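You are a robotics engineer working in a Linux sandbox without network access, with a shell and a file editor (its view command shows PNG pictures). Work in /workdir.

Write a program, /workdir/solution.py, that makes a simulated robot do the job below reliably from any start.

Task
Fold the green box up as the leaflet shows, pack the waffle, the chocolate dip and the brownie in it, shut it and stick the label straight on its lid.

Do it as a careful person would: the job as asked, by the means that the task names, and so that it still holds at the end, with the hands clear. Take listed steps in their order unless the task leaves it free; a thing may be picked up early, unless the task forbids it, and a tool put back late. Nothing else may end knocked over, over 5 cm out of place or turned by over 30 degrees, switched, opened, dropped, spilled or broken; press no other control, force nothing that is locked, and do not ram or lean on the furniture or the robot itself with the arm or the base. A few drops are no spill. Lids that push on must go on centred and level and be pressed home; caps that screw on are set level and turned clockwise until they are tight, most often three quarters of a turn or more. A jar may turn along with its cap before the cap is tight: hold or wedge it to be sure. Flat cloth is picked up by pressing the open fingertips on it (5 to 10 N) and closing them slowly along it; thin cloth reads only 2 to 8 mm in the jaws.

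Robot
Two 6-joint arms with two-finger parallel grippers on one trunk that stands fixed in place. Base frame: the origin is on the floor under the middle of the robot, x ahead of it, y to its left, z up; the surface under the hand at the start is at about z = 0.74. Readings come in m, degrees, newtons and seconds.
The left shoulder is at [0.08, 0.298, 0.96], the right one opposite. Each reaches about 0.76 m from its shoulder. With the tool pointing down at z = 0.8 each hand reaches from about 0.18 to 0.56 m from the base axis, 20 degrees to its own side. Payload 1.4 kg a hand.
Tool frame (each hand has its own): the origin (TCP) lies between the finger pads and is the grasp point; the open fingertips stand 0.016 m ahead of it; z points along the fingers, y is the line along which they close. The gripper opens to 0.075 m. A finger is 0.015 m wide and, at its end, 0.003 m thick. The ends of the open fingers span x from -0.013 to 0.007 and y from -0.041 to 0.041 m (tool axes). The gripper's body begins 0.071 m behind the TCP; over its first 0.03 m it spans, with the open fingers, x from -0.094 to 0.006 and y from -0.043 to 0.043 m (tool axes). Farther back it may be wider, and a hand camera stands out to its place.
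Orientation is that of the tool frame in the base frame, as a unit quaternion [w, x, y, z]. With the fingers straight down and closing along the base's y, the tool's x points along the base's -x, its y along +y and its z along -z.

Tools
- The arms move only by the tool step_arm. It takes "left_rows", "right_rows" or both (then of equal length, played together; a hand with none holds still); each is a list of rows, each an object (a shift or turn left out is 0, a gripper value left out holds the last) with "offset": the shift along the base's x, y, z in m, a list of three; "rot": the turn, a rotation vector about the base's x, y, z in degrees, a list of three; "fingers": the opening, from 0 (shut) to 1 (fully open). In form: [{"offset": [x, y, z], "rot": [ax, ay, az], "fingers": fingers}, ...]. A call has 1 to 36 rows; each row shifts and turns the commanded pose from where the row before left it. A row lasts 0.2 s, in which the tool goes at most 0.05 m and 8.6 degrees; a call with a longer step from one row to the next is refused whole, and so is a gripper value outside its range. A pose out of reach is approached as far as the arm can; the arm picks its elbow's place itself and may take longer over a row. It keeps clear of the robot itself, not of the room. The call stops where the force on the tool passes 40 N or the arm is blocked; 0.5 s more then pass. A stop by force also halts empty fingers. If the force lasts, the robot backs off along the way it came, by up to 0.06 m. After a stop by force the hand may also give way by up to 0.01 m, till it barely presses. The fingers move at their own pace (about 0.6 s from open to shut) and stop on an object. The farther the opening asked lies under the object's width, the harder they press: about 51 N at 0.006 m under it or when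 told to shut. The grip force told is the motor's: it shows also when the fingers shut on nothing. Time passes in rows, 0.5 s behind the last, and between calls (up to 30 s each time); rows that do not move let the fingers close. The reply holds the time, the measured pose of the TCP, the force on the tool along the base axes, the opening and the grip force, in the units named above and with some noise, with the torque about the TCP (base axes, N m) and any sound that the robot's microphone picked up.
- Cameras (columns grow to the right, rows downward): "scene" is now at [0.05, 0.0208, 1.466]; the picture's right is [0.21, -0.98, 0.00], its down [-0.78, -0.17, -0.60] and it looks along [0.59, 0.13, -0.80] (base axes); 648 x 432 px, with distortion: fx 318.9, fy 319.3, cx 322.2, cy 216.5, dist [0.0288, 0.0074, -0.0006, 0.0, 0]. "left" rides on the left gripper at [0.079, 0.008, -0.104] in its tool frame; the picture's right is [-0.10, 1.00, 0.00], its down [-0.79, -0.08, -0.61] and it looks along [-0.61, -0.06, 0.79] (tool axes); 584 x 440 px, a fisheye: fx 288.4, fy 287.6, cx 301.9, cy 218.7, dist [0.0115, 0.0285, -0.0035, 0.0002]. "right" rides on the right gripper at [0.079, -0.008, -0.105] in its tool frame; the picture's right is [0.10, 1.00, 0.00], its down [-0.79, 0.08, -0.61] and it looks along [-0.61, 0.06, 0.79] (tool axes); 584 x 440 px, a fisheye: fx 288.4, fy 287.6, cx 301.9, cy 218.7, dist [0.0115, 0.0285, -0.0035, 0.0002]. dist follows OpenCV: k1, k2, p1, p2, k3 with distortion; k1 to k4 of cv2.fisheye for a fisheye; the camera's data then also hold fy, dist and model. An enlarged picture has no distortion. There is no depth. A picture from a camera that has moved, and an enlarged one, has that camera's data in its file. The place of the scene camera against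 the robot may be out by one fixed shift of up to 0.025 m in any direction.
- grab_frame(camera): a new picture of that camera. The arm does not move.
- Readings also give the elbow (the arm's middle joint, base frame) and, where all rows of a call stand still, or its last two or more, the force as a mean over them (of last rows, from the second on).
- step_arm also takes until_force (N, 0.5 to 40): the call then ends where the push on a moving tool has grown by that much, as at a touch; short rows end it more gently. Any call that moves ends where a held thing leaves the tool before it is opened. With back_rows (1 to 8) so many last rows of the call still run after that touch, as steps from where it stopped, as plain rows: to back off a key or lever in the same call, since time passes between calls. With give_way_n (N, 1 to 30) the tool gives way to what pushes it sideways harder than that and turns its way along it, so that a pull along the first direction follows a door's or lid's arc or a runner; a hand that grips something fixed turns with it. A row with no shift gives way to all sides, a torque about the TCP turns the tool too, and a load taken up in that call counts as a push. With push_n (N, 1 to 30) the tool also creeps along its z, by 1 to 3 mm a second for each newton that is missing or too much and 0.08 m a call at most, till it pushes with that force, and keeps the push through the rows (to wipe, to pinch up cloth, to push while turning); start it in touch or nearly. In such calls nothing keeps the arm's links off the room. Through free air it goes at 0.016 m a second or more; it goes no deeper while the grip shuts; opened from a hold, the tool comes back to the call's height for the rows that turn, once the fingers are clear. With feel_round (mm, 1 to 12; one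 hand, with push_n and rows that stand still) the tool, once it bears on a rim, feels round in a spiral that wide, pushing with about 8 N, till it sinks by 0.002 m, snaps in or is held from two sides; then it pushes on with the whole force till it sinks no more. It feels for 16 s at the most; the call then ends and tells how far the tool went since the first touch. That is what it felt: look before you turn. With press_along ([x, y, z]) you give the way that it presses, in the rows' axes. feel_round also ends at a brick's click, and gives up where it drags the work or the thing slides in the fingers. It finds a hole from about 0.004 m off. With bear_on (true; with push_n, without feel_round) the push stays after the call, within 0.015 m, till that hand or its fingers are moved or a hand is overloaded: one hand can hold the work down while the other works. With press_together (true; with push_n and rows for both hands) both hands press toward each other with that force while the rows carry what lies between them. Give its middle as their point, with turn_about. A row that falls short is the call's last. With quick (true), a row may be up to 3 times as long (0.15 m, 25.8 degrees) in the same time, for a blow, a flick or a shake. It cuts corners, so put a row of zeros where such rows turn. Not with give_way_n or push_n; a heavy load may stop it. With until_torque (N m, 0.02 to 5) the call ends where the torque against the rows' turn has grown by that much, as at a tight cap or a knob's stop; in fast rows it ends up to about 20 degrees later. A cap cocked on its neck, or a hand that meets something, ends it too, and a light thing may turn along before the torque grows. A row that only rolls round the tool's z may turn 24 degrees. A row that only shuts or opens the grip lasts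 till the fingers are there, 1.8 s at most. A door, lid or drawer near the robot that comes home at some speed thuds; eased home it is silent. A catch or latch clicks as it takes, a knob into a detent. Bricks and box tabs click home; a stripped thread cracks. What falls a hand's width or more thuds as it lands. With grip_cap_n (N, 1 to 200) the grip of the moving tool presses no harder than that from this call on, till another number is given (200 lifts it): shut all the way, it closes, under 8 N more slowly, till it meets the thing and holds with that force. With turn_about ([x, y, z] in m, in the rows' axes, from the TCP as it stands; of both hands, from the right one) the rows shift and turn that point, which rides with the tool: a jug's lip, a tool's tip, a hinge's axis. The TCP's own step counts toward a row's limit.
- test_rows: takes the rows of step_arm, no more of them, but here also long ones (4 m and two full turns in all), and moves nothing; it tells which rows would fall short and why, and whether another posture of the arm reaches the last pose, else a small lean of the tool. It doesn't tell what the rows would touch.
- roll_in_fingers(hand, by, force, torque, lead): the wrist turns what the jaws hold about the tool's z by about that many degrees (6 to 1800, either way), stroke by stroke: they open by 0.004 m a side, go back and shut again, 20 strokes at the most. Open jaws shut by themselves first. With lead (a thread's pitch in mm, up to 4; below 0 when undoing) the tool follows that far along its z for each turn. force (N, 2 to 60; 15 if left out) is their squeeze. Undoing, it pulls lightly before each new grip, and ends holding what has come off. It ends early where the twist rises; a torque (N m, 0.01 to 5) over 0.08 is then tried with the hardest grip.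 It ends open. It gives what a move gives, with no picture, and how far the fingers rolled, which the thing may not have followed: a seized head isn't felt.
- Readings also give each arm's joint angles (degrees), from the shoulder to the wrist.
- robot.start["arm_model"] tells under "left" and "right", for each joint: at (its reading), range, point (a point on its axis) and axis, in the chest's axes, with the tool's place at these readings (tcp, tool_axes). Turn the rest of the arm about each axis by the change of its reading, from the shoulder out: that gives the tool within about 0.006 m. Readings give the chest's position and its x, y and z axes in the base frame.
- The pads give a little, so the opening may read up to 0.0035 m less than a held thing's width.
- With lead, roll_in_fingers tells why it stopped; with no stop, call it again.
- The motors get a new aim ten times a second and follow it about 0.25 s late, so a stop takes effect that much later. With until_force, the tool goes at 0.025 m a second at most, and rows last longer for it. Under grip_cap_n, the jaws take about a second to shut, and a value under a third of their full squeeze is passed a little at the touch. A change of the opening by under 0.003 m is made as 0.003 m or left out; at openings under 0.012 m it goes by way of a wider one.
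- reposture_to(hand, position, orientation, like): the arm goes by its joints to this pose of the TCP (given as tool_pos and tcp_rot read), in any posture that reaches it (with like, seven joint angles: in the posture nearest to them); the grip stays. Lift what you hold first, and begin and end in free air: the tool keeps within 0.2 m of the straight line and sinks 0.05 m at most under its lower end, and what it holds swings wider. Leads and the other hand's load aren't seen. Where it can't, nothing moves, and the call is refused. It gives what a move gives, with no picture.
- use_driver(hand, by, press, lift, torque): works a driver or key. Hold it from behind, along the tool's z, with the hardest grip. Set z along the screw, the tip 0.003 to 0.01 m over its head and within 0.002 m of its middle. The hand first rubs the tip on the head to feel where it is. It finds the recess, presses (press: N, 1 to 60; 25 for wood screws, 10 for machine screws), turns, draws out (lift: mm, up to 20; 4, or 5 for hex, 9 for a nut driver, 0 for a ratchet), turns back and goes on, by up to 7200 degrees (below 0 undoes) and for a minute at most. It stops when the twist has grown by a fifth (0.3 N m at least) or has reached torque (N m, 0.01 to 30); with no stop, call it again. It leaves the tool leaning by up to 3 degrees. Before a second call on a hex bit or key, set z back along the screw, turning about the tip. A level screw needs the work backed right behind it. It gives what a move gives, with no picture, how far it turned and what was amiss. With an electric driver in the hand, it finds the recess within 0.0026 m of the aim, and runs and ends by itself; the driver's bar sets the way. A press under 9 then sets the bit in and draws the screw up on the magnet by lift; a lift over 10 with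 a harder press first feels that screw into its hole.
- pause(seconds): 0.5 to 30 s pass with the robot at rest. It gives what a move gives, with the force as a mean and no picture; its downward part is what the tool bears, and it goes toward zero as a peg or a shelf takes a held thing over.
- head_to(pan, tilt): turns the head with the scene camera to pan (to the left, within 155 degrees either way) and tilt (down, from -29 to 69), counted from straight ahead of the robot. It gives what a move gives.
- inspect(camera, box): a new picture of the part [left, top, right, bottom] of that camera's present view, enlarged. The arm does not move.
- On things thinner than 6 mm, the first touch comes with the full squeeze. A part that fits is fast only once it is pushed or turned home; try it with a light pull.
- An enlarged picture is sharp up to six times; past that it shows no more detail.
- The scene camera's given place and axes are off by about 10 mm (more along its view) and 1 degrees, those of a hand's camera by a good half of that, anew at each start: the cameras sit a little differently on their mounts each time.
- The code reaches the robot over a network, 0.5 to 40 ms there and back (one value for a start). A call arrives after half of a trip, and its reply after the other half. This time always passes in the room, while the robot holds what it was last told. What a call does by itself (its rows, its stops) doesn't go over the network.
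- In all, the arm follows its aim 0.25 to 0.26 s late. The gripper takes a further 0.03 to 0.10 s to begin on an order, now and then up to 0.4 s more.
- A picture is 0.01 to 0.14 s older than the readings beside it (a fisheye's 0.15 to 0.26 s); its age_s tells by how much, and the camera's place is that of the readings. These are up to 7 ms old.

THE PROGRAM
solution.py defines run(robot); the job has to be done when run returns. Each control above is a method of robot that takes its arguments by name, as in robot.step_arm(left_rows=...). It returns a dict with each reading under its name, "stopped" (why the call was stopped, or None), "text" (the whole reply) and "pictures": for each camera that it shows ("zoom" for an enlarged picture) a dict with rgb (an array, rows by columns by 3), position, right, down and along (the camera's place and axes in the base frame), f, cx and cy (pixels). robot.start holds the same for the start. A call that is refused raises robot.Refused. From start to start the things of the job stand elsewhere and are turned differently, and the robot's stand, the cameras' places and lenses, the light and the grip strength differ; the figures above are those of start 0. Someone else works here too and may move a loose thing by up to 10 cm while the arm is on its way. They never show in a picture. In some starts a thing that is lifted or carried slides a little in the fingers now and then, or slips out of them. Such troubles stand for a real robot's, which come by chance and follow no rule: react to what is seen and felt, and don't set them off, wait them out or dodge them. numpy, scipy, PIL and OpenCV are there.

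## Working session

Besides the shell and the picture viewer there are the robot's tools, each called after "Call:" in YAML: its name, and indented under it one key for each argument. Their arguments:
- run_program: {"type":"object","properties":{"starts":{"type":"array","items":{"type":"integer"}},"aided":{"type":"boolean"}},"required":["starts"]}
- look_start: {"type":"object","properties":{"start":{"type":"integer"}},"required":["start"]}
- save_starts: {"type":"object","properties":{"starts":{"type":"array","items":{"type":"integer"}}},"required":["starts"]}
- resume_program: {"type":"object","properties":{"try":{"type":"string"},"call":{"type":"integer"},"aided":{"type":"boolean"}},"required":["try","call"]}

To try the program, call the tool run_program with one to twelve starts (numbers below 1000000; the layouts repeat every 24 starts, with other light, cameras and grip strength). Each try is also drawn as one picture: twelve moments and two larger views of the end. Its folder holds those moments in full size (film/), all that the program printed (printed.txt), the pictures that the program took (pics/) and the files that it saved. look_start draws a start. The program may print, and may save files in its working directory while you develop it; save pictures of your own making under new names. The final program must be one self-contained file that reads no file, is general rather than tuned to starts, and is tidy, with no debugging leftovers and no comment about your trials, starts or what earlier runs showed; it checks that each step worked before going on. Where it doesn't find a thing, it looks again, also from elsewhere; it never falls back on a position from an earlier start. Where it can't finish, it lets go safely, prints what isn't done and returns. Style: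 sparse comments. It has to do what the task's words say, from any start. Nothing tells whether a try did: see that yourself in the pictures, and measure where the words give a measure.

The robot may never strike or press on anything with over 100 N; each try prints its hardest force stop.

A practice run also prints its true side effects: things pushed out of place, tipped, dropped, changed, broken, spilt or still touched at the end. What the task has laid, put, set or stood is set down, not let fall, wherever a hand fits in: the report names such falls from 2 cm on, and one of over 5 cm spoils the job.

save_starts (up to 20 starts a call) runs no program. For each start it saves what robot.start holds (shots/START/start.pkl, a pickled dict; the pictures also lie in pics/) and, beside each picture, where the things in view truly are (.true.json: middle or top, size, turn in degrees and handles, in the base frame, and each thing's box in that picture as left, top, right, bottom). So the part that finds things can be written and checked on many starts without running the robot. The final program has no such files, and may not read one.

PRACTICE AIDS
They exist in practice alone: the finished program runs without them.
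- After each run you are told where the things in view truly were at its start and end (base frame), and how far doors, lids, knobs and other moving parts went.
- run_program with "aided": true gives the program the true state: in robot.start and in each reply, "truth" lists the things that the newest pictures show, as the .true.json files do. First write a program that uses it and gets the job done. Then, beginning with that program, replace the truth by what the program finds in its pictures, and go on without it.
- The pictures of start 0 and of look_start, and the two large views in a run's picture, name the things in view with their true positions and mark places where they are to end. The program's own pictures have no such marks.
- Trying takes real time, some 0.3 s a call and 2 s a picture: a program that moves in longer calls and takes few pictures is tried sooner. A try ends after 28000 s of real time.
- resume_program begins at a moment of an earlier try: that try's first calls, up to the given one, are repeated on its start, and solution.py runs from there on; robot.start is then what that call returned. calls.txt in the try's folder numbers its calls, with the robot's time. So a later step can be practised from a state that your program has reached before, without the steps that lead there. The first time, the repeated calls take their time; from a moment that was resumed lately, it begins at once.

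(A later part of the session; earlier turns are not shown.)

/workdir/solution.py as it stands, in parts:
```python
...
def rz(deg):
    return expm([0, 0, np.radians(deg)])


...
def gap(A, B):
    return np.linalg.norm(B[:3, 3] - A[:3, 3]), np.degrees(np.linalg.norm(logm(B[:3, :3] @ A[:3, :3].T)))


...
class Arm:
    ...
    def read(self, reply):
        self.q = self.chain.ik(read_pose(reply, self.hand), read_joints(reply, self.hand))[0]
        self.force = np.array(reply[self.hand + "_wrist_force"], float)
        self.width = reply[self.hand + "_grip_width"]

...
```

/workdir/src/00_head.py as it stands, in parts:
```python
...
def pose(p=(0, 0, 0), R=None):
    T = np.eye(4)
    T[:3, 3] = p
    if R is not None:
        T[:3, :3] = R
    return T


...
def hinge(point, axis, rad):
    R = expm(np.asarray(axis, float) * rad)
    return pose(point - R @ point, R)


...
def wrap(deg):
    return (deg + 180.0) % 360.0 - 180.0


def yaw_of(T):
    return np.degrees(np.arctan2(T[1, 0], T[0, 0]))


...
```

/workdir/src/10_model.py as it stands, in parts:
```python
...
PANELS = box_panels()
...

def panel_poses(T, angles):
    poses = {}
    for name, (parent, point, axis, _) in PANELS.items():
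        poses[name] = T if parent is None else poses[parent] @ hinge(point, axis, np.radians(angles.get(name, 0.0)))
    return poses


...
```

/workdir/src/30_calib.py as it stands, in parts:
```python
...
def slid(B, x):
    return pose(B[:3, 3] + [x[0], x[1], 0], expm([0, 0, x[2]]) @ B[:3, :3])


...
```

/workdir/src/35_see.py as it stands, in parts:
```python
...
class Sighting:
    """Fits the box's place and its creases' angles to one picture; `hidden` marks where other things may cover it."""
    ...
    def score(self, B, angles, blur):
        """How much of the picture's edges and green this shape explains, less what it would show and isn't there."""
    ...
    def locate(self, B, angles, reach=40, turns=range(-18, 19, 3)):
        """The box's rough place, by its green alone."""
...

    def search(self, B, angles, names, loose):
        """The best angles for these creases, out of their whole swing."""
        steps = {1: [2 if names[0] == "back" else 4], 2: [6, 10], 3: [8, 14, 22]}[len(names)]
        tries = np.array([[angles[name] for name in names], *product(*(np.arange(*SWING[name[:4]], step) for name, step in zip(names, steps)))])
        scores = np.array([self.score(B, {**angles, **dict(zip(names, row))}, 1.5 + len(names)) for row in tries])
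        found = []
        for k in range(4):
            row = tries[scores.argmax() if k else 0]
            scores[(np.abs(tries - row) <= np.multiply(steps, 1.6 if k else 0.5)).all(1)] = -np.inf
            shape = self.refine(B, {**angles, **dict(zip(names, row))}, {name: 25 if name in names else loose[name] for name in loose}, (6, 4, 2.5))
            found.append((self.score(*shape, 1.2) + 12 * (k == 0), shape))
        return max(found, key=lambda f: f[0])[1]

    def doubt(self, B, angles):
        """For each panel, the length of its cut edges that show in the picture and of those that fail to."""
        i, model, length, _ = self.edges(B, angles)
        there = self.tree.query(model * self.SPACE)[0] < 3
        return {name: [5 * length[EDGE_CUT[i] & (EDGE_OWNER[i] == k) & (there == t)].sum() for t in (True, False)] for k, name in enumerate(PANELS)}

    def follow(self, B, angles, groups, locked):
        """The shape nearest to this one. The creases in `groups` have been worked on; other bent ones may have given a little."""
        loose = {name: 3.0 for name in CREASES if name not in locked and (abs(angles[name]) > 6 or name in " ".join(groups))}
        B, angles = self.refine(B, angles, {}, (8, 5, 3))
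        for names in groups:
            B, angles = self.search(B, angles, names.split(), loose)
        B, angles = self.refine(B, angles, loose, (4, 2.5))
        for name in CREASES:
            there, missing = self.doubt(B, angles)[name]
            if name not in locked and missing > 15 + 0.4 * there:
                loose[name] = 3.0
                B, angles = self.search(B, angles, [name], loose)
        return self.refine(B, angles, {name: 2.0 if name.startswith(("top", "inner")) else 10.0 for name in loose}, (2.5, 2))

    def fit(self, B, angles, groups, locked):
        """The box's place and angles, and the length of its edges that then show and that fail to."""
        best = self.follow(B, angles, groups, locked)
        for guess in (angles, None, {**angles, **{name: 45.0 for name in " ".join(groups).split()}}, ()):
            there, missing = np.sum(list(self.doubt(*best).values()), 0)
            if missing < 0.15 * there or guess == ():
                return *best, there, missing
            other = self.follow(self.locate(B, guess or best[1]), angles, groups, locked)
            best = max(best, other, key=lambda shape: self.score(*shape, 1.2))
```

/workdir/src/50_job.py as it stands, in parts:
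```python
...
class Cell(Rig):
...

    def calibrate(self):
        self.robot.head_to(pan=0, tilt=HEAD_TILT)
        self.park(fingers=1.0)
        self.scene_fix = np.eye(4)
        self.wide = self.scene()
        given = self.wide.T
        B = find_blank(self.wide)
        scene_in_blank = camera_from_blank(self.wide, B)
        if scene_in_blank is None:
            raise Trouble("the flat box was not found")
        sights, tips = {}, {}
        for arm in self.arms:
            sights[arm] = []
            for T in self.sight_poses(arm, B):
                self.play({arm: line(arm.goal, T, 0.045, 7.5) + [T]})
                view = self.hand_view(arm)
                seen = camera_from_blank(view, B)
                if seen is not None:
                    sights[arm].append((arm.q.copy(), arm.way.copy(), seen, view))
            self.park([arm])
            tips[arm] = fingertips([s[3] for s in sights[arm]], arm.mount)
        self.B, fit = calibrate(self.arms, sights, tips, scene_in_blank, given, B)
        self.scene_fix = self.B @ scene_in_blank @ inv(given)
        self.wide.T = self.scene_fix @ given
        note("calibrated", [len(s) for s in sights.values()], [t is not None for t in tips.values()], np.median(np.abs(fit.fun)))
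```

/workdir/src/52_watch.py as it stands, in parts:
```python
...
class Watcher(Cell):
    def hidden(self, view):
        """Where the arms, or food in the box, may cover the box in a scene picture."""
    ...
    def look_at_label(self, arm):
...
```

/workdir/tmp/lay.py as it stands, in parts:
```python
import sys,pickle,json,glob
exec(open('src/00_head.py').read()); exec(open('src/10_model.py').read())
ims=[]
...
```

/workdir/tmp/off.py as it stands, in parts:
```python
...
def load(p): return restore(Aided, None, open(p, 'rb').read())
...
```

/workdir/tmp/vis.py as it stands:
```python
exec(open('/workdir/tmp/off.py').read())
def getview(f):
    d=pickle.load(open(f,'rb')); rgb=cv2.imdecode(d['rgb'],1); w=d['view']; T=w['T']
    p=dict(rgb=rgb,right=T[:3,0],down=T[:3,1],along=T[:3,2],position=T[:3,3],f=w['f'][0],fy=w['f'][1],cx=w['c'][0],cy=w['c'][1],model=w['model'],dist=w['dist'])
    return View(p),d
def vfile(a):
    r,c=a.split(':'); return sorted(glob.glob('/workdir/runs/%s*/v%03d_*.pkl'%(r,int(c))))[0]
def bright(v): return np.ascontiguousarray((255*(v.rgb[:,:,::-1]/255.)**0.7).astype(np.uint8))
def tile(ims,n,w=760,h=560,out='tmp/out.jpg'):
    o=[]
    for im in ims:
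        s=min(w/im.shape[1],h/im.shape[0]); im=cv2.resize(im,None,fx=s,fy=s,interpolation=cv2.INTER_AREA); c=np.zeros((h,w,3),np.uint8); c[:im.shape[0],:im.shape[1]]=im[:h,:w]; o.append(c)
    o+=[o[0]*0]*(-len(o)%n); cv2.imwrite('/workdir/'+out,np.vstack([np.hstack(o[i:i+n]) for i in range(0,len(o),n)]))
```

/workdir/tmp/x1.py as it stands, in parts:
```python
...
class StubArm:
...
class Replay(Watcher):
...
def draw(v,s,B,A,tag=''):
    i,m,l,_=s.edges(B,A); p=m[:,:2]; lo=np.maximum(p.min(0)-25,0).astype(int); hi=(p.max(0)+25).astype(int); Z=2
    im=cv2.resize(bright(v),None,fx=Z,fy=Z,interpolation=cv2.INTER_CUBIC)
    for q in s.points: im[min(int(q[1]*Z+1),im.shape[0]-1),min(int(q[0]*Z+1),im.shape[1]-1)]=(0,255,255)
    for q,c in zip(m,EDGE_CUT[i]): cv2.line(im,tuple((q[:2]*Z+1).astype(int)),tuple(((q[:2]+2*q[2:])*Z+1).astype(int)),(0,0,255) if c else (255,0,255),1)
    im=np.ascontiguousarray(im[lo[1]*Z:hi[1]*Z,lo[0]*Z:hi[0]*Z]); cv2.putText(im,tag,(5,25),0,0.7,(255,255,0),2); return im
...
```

View /workdir/tmp/out.jpg

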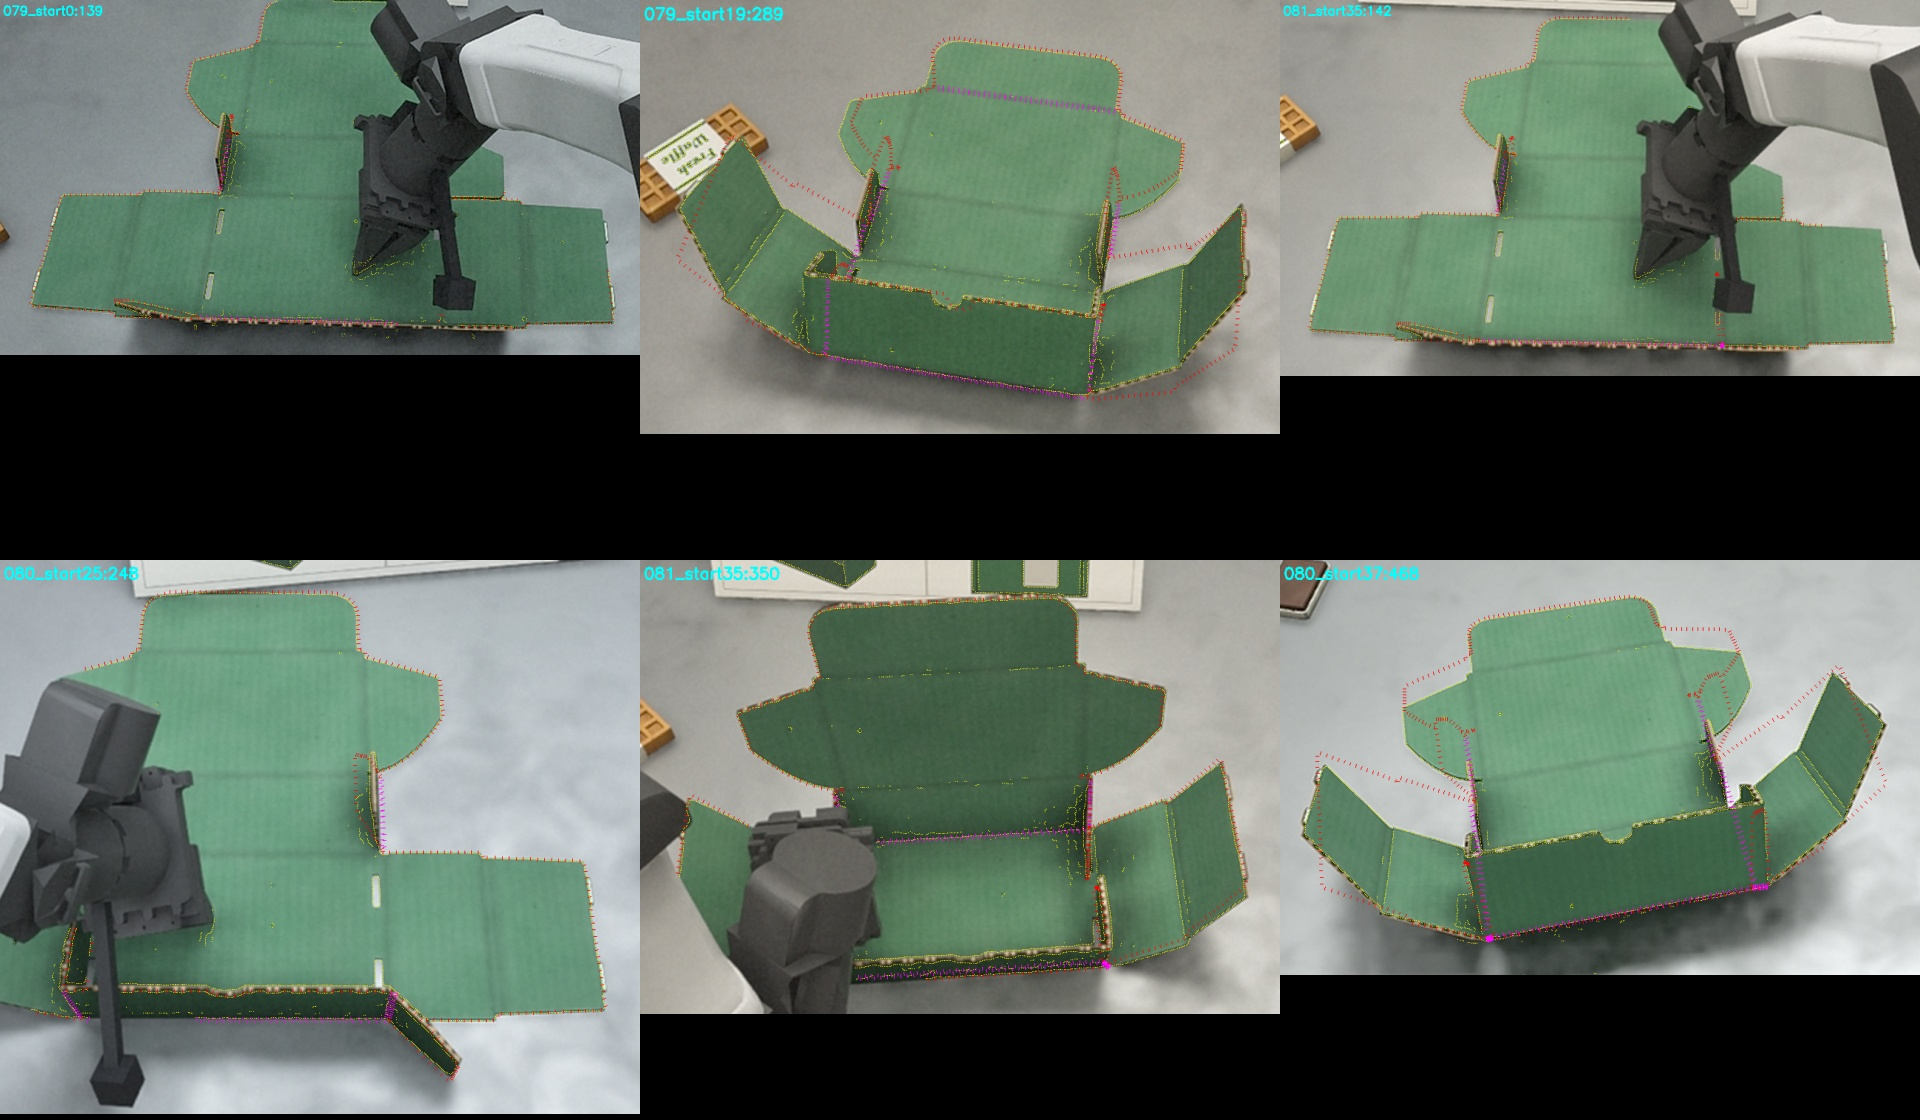

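```bash
cd /workdir && python3 - <<'E'
p='src/35_see.py'; s=open(p).read()
a=s.index("    def fit(self, B, angles, groups, locked):")
s=s[:a]+'''    def fit(self, B, angles, groups, locked):
        """The box's place and angles, and the length of its edges that then show and that fail to."""
        best = self.follow(B, angles, groups, locked)
        for guess in [angles] + [{**angles, names.split()[0]: w} for names in groups[:1] for w in (25.0, 55.0, 88.0)]:
            there, missing = np.sum(list(self.doubt(*best).values()), 0)
            if missing > 0.15 * there:
                best = max(best, self.follow(self.locate(B, guess), guess, groups, locked), key=lambda shape: self.score(*shape, 1.2))
        return *best, *np.sum(list(self.doubt(*best).values()), 0)
'''
s=s.replace('''            if name not in locked and missing > 15 + 0.4 * there:
                loose[name] = 3.0
                B, angles = self.search(B, angles, [name], loose)
''','''            if name not in locked and not name.startswith(("top", "inner")) and missing > 15 + 0.4 * there:
                loose[name] = 3.0
                B, angles = self.search(B, angles, [name], loose, 40)
''')
s=s.replace('''    def search(self, B, angles, names, loose):
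        """The best angles for these creases, out of their whole swing."""''','''    def search(self, B, angles, names, loose, trust=12):
        """The best angles for these creases, out of their whole swing; the present ones have a lead of `trust`."""''').replace("+ 12 * (k == 0)","+ trust * (k == 0)")
s=s.replace('''{name: 2.0 if name.startswith(("top", "inner")) else 10.0 for name in loose}''','''{name: 2.0 if name.startswith(("top", "inner")) else 6.0 for name in loose}''')
open(p,'w').write(s)
E
export OMP_NUM_THREADS=1; rm -f tmp/track_*; R=($(cd runs; ls -d 079* 080* 081*)); time (python3 tmp/x1.py ${R[@]:0:13} & python3 tmp/x1.py ${R[@]:13}; wait); python3 tmp/x2.py > tmp/a.txt; wc -l tmp/a.txt; head -16 tmp/a.txt; tail -n +17 tmp/a.txt | sed "s/('bear., [0-9]*, [0-9]*)//g; s/('bear.', [0-9]*, [0-9]*)[, ]*//g" | grep -v "[0-9 .]\{4\}\] \[\] [0-9]\{4\}/[0-9]\{1,3\}$" | cut -c1-150
```

```text
122 tmp/a.txt
767 looks, time 0.5242929185074031 9.37595820426941
flat 111 mean [-1.4 -0.7  0. ] sd [0.6 0.7 0.3] max [2.9 2.3 0.8]
folding 403 mean [-0.8 -1.2  0.1] sd [2.  0.8 0.2] max [27.5  5.   0.7]
back 81 mean [-0.9 -0.3  0.1] sd [4.7 2.  0.5] max [38.6  8.2  1.9]
locked 171 mean [-0.1  0.4  0.2] sd [9.2 8.9 1.5] max [118.7 115.3  18.2]
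front 93 [-1.5 -1.  -0.5  0.2  0.9  1.4  1.6]
back 47 [-12.2  -1.6  -0.4   0.3   1.    1.9   4. ]
lid 3 [-3.  -2.   1.8  6.5 33.3 54.8 60.2]
tuck 1 [22.7 22.7 22.7 22.7 22.7 22.7 22.7]
fearL 25 [1.1 1.6 2.4 2.8 3.5 4.1 4.3]
bearL 30 [1.2 1.3 1.9 2.4 2.7 7.3 8.9]
outerL 26 [-0.9 -0.7  0.4  1.   1.2  2.6  2.9]
fearR 24 [-4.7 -2.1  2.7  4.   5.1  5.6  5.8]
bearR 25 [ 0.9  1.3  1.5  2.2 12.6 16.4 17.9]
outerR 50 [-4.3 -2.4 -1.   0.4  1.4  2.4  2.8]
ratio [  5.5  12.1  67.8 927.2] there [  54.2  463.1  696.9 1291.2]
079_start0/v102 look bearL [-1.5 -1.  -0.1] [] 1711/18
079_start0/v139 look front [-1.2 -0.  -0.3] [('fearR', 77, 0)] 1194/77
079_start0/v145 look  [-0.9 -0.  -0.3] [('fearR', 83, 0)] 1413/168
079_start13/v329 look outerR [-0.3 -0.8 -0. ] [] 1244/114
079_start19/v224 look bearR [-1.2 -1.9 -0. ] [] 1209/101
079_start19/v233 look fearR [-0.9 -1.6 -0.2] [] 1184/119
079_start19/v246 look outerR [-1.1 -1.1 -0.1] [] 1179/128
079_start19/v261 look front [-0.8 -1.3 -0. ] [] 1115/110
079_start19/v284 look back [-1.9 -0.2 -0.2] [] 1202/83
079_start19/v289 look back bearR [25.  -5.  -0.1] [] 681/778
079_start19/v293 look  [-1.9 -1.7  0.4] [('back', 68, 25)] 934/300
079_start19/v312 look back [-1.9 -1.   0.1] [('wingR', -22, 1)] 1187/22
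079_start3/v248 look bearR [-0.9 -1.7 -0.1] [] 1185/96
079_start3/v257 look fearR [-1.1 -1.6 -0.2] [] 1153/108
079_start3/v291 look back [ 1.9 -2.2  0.7] [('topR', 45, 12), ('innerR', 0, 25)] 1089/95
079_start3/v296 look back bearR [ 0.1 -0.7 -0.2] [('topR', 34, 12), ('innerR', 0, 25)] 1592/141
079_start3/v300 look  [-1.7 -0.  -0.1] [('fearL', 108, 92), ] 973/201
079_start3/v306 look  [-1.7 -0.   0. ] [('fearL', 107, 91), ] 977/192
079_start3/v312 look  [-1.5 -0.1  0.1] [('fearL', 110, 91), ] 962/230
079_start3/v318 look  [-1.8 -0.7  0.1] [('fearL', 109, 91), ] 983/206
079_start6/v293 look back bearR [27.5  1.8 -0.6] [('front', 134, 92), ('outerL', 40, 28)] 503/861
079_start6/v297 look  [-1.  -1.2  0.4] [('back', 55, 24)] 927/329
079_start6/v316 look back [-1.2 -0.6  0.2] [('back', 78, 90), ('lid', 16, -1)] 1116/112
079_start9/v141 look front [-0.6  0.1  0.1] [('fearR', 84, 0)] 1145/142
079_start9/v147 look  [-0.4 -0.3  0.1] [('fearR', 86, 0)] 1394/195
080_start25/v270 look outerR [-0.4 -1.4 -0. ] [] 1209/129
080_start25/v341 look back [-1.2  1.1  0.1] [('fearL', 96, 84), ] 1167/131
080_start25/v355 look outerR [-0.3  2.3  0.3] [] 752/321
080_start25/v381 look outerR [-0.1  0.9  0.7] [] 980/77
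080_start25/v410 look outerR [1.1 7.5 1.4] [('innerR', 0, 79)] 704/282
080_start25/v435 look outerR [1.  0.8 1.4] [] 906/249
080_start37/v441 look  [-0.7 -0.5 -0.1] [] 1239/38
080_start37/v468 look back bearL [38.6  8.2  0.3] [('fearL', 24, 92)] 627/934
080_start37/v479 look  [-6.3 -4.3  0.1] [] 822/622
080_start37/v491 look  [-9.6 -2.4 -0.3] [('outerL', 46, 30)] 807/586
080_start37/v503 look  [-8.4 -4.4  0. ] [('outerL', 45, 30)] 833/571
080_start37/v512 look  [-0.9 -1.4 -0.5] [('back', 69, 31), ] 976/270
080_start37/v530 look back [-1.5  0.4  0.5] [('wingL', -24, 0)] 1123/56
080_start38/v183 look front [-0.7 -0.1 -0. ] [] 1417/141
080_start38/v187 look fearL [-0.6  0.1 -0.1] [] 1463/110
080_start47/v678 look lid tuck [118.7 115.3  18.2] [('lid', 68, 8), ('tuck', 120, 98), ('wingR', -6, 87)] 54/503
080_start47/v690 look lid [ 9.9 -3.6  7.8] [('lid', 18, 11), ('tuck', 123, 98)] 332/350
080_start47/v703 look lid [-6.8  5.9  0.6] [] 416/280
080_start47/v714 look lid [ 1.1 -4.5 -0.2] [] 540/157
081_start35/v350 look back [2.5 0.2 0.5] [('front', 61, 80)] 1132/212
081_start45/v222 look outerR [-0.9 -1.1 -0.3] [('topL', 37, 24)] 1285/134
081_start45/v284 look back [-2.  -1.2 -0. ] [('outerL', 29, 16)] 1239/165
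081_start49/v328 look back [ 0.6  1.  -0. ] [] 1222/176
081_start53/v276 look back [-1.7 -0.6  0.2] [('fearL', 95, 83)] 1310/136
081_start62/v151 look bearL [-1.   0.7 -0.1] [] 1588/110
081_start62/v235 look bearR [-0.5 -1.7 -0.1] [] 1253/73
081_start62/v244 look fearR [-0.6 -1.8 -0.2] [] 1255/121
real	3m41.185s
user	7m8.403s
sys	0m0.976s
```

```bash
cd /workdir && cat > tmp/x4.py <<'E'
NOMAIN=1
exec(open('/workdir/tmp/x1.py').read())
ims=[]
for a in sys.argv[1:]:
    v,d=getview(vfile(a)); j=Replay(); j.arms=[StubArm(*x) for x in d['arms']]; j.B=d['B']; s=Sighting(v,j.hidden(v)); A=d['angles']
    print(a,[k for k in d['truth']],d['truth'].get('green box',{}).get('tilt'),'moved',gap(d['before'][0],d['B']),'true score',s.score(d['B'],A,1.2))
    ims.append(draw(v,s,d['B'],A,a))
    B=s.locate(d['before'][0],{**A,'back':25.}); print('locate',gap(B,d['B']))
tile(ims,2,900,700)
E
python3 tmp/x4.py 079_start19:289 080_start37:468
```

```text
079_start19:289 ['green box', 'waffle', 'inside', 'chocolate dip', 'brownie', 'label', 'label feeder', 'left inner wall', 'left wall top', 'right inner wall', 'left front ear', 'left outer wall', 'right wall top'] 24 moved (np.float64(0.008385085922173173), np.float64(3.6886892345717786)) true score 2862.4882791910686
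locate (np.float64(0.00689757114979157), np.float64(5.311310765428222))
080_start37:468 ['green box', 'waffle', 'inside', 'chocolate dip', 'brownie', 'label', 'left inner wall', 'left wall top', 'label feeder', 'left outer wall', 'left front ear'] 30 moved (np.float64(0.013669458845518083), np.float64(6.811817531580371)) true score 1704.208709656834
locate (np.float64(0.01999868688859225), np.float64(0.8118175315803703))
```

View /workdir/tmp/out.jpg

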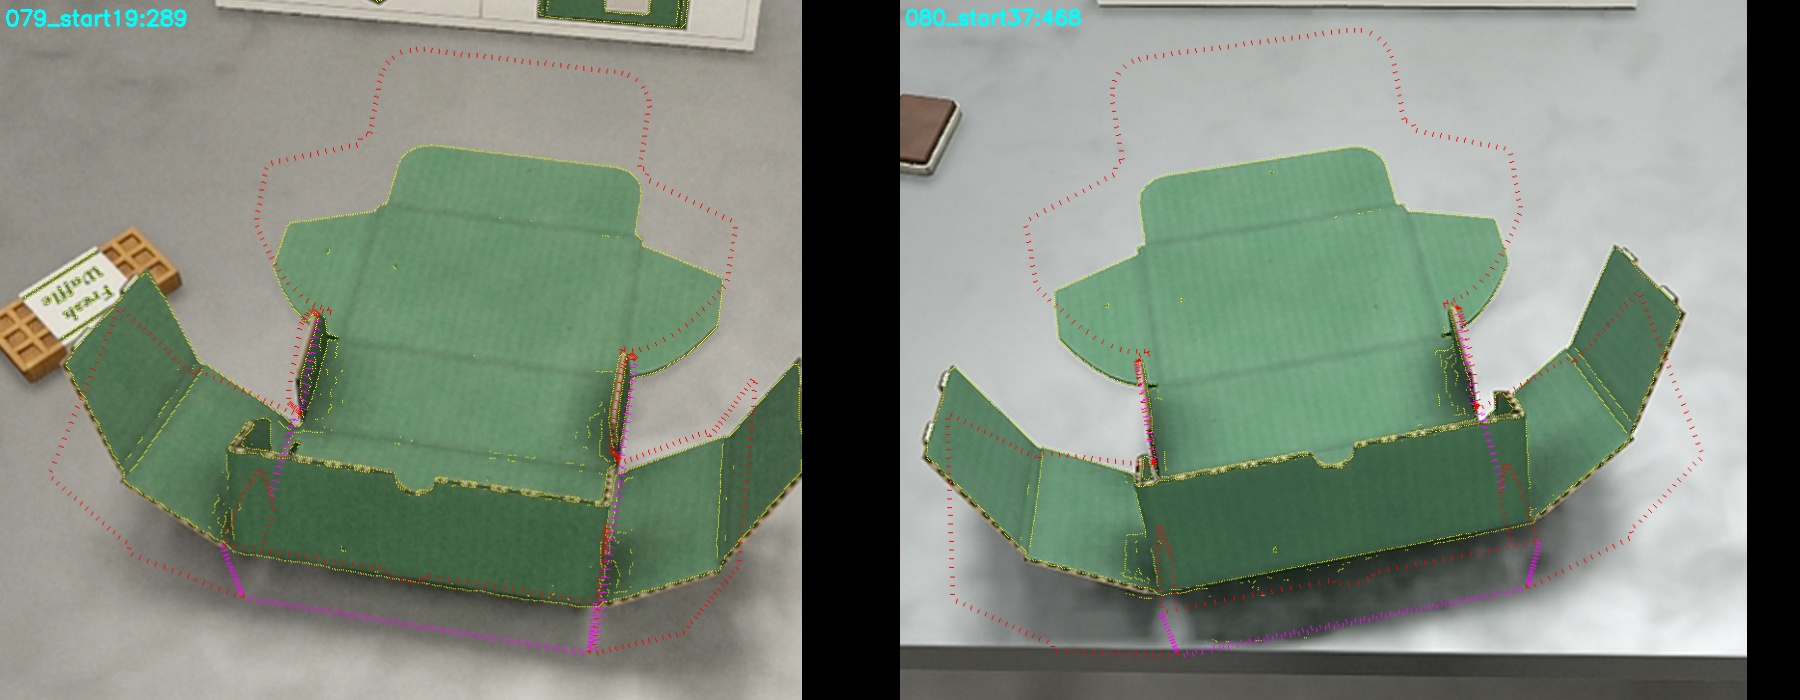

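```bash
cd /workdir && python3 - <<'E'
p='src/10_model.py'; s=open(p).read()
s=s.replace('''def panel_poses(T, angles):
    poses = {}
''','''def panel_poses(T, angles):
    """With its back wall half raised, the box may have rocked back till the lid lies on the table."""
    poses = {}
    if angles.get("rocked"):
        T = T @ hinge(*PANELS["back"][1:3], -np.radians(angles["back"]))
''')
open(p,'w').write(s)
p='src/35_see.py'; s=open(p).read()
s=s.replace('''        for guess in [angles] + [{**angles, names.split()[0]: w} for names in groups[:1] for w in (25.0, 55.0, 88.0)]:
            there, missing = np.sum(list(self.doubt(*best).values()), 0)
            if missing > 0.15 * there:
''','''        changes = [{}] + [{names.split()[0]: w, "rocked": False} for names in groups[:1] for w in (25.0, 55.0, 88.0)]
        if not locked and (angles["back"] > 6 or "back" in groups):
            changes.insert(1, {"back": 28.0 if "back" in groups else angles["back"], "rocked": not angles.get("rocked")})
        for guess in ({**angles, **change} for change in changes):
            there, missing = np.sum(list(self.doubt(*best).values()), 0)
            if missing > 0.15 * there:
''')
open(p,'w').write(s)

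p='src/50_job.py'; s=open(p).read()
print(s[s.index("    def calibrate"):])
E
python3 tmp/x1.py 080_start37 | sed -n '/^44[0-9]/,/^53/p' | cut -c1-200;  python3 tmp/x1.py 081_start45 | tail -22 | cut -c1-200
```

```text
    def calibrate(self):
        self.robot.head_to(pan=0, tilt=HEAD_TILT)
        self.park(fingers=1.0)
        self.scene_fix = np.eye(4)
        self.wide = self.scene()
        given = self.wide.T
        B = find_blank(self.wide)
        scene_in_blank = camera_from_blank(self.wide, B)
        if scene_in_blank is None:
            raise Trouble("the flat box was not found")
        sights, tips = {}, {}
        for arm in self.arms:
            sights[arm] = []
            for T in self.sight_poses(arm, B):
                self.play({arm: line(arm.goal, T, 0.045, 7.5) + [T]})
                view = self.hand_view(arm)
                seen = camera_from_blank(view, B)
                if seen is not None:
                    sights[arm].append((arm.q.copy(), arm.way.copy(), seen, view))
            self.park([arm])
            tips[arm] = fingertips([s[3] for s in sights[arm]], arm.mount)
        self.B, fit = calibrate(self.arms, sights, tips, scene_in_blank, given, B)
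        self.scene_fix = self.B @ scene_in_blank @ inv(given)
        self.wide.T = self.scene_fix @ given
        note("calibrated", [len(s) for s in sights.values()], [t is not None for t in tips.values()], np.median(np.abs(fit.fun)))

441  [-0.7 -0.5 -0.1] topL 30/26 innerL 0/6? fearR 94/92 bearR 112/97 topR 28/22 innerR 0/8? 1239/38 
463 back [-1.1  1.1  0.3] back 76/76 fearL 96/93 topL 30/26 innerL 0/6 bearR 113/97 topR 28/22? innerR 0/8? 1036/131 
468 back bearL [-8.3 -2.2  0.2] front 88/85? back 30/31? bearL 95/94? topL 29/26 innerL 0/6 bearR 112/97? topR 26/22? innerR 0/8? 1409/112 
479  [-7.8 -4.2 -0.1] front 88/85? fearL 95/92 topL 30/26 innerL 0/6 fearR 87/83? bearR 109/97? topR 26/22? innerR 0/7? 1267/115 
491  [-8.6 -3.2 -0.1] front 92/88? fearL 99/88 topL 29/25 innerL 0/6 fearR 88/83? bearR 109/97? topR 26/22? innerR 0/7? 1212/95 
503  [-8.4 -3.1 -0.3] front 93/89? fearL 102/87 topL 29/25 innerL 0/6 fearR 86/84? bearR 109/97? topR 26/22? innerR 0/7? 1233/89 
512  [-1.  -0.4  0. ] fearL 92/87 bearL 104/94 topL 28/25 innerL 0/6? fearR 86/84 bearR 109/97 topR 26/22 innerR 0/7? 1060/111 
530 back [-1.5  0.3  0.6] back 88/88 fearL 84/87 bearL 104/98 innerL 0/6 bearR 105/97 topR 26/22? innerR 0/7? 1119/60 
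278 back [-2.2 -1.2 -0.1] back 84/83 fearL 95/91 topL 31/24 innerL 0/6 fearR 94/91? topR 30/27? innerR 0/5? 1230/100 
280 back [-1.7 -1.2  0.1] back 86/84 fearL 95/85 topL 30/24 innerL 0/6 fearR 94/91? topR 31/27? innerR 0/5? 1217/107 
282 back [-1.7 -1.4  0.1] back 84/83 fearL 95/84 topL 29/24 innerL 0/6 fearR 94/91? topR 31/27? innerR 0/5? 1273/96 
284 back [-2.  -1.2 -0. ] back 83/81 fearL 95/84 outerL 29/16 topL 29/24 innerL 0/6 fearR 94/91? topR 30/27? innerR 0/5? 1239/165 
289 back bearL [-2.6 -1.3 -0. ] back 37/37? fearL 88/85 bearL 103/95? topL 28/24 innerL 0/6 fearR 94/91? bearR 107/96? topR 30/27? innerR 0/5 1652/105 
297  [-2.4 -1.  -0. ] fearL 88/85 bearL 103/95 topL 28/24 innerL 0/6? fearR 94/91 bearR 107/96 topR 30/27 innerR 0/5? 1220/48 
316 back [-2.3 -0.8  0.2] back 92/92 fearL 92/85 bearL 103/99 topL 29/24 innerL 0/6 fearR 93/91? bearR 109/96 topR 30/27? innerR 0/5? 1096/97 
318 back [-2.3 -1.2 -0.2] back 90/89 fearL 94/85 topL 29/24 innerL 0/6 fearR 93/91? bearR 114/96 topR 30/27? innerR 0/5? 1291/107 
343 outerL [ 0.8 -2.6 -1.9] fearL 95/83? outerL 26/25? topL 27/24? innerL 0/6? 1105/237 
371  [-2.4 -1.1 -0.1]  1204/82 
380  [-2.6 -0.5  0. ]  821/29 
387  [-2.9 -0.5  0.4]  983/75 
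510  [-3.4 -1.5  0.4]  633/34 
518  [-2.9  0.3  0.4]  734/71 
531 wingR [-2.1 -0.3  0.4] wingR 53/50? 681/74 
544 wingR [-1.2  0.8  0.7] tuck 7/-0? wingR 91/87? 651/60 
549  [-1.7 -0.7 -0.1] tuck 7/-0? wingR 90/87? 983/159 
558  [-2.1 -1.8  0.2] tuck 7/-0? wingR 90/87 686/113 
571 wingL [-1.6 -1.6 -0.3] tuck 3/-0? wingL 54/52? wingR 90/87 705/42 
584 wingL [-2.1 -2.2 -0.5] tuck 3/-0? wingL 91/89? wingR 90/87 659/45 
631 lid tuck [-1.8 -1.5  0.4] lid 93/91? tuck 114/88? 472/52 
642 lid [-1.8 -1.4  0.3] lid 93/91? tuck 114/88? 497/73 
```

```bash
cd /workdir && cat > tmp/x5.py <<'E'
NOMAIN=1
exec(open('/workdir/tmp/x1.py').read())
j=Replay(); j.trace_close=lambda v,n,s,F:setattr(j,'r',(s,F))
for r in sorted(glob.glob('runs/0[78]*')):
  Ft=None
  for f in sorted(glob.glob(r+'/v*.pkl')):
    d=pickle.load(open(f,'rb'))
    if d['tag'] not in('close label','held label'): continue
    v,d=getview(f); arms=[StubArm(*x) for x in d['arms']]; arm=min(arms,key=lambda a:gap(a.T,v.T)[0]); j.hand_view=lambda a:v
    if d['tag']=='close label': t=d['known']['label']; Ft=d['toff']@pose(t['centre'],rz(t['yaw']))
    j.label=slid(Ft,[-.003,.003,-.02]); ok=j.look_at_label(arm); s,F=j.r
    print(f[5:-8],d['tag'],ok,'%.2f'%s,(F[:3,3]-Ft[:3,3])*1000,'%.1f'%wrap(yaw_of(F)-yaw_of(Ft)),d['known']['label']['centre'][2])
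E
python3 tmp/x5.py
```

```text
079_start13/v739 close label True 0.35 [ 0.6  4.9 -3.1] 0.5 0.815
079_start16/v664 close label False 0.05 [-22.3  -8.8  -0. ] 3.0 0.815
079_start19/v662 close label True 0.37 [-3.7  0.8  6. ] 1.6 0.815
079_start6/v723 close label False 0.17 [-62.1  26.2  -0.1] -8.4 0.815
080_start28/v599 close label False 0.12 [-12.7  -5.4  -1. ] 32.3 0.815
080_start28/v607 held label False 0.31 [  4.8 -36.7   3.3] -0.4 0.875
080_start30/v677 close label False 0.04 [30.3 50.8 -0.2] -7.0 0.815
080_start30/v690 close label False 0.06 [-18.1  45.5   0.4] 26.1 0.815
080_start30/v703 close label False 0.12 [-13.8  51.7  -0.1] -3.2 0.815
080_start30/v716 close label False 0.11 [-10.   38.3   0. ] 21.5 0.815
080_start30/v729 close label True 0.24 [-9.9  9.2 -0.5] 2.0 0.815
080_start30/v742 close label True 0.23 [-10.    9.2  -1.4] 2.6 0.815
080_start30/v750 held label True 0.43 [-4.6  1.7  1.9] 0.4 0.815
080_start37/v835 close label True 0.77 [-4.1  2.7  0.4] -0.1 0.815
080_start37/v843 held label False 0.23 [ 21.2 -19.2   0.1] 0.7 0.867
081_start40/v666 close label True 0.64 [-2.9  1.   2. ] -0.4 0.815
081_start40/v673 held label False 0.23 [-21.6  61.    2. ] 12.1 0.861
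081_start45/v650 close label True 0.86 [-9.2 -2.6  5. ] -0.4 0.815
081_start45/v666 close label True 0.86 [-8.7 -3.1  5.2] -0.3 0.815
081_start45/v682 close label True 0.61 [-8.3 -2.   5.7] 0.3 0.815
081_start45/v690 held label False 0.21 [ 7.  33.2  8.9] 1.7 0.859
081_start62/v624 close label False 0.04 [ 5.8 64.6 -0.3] 4.7 0.815
081_start62/v632 held label False 0.04 [ 3.2 32.1  0.4] 6.3 0.858
```

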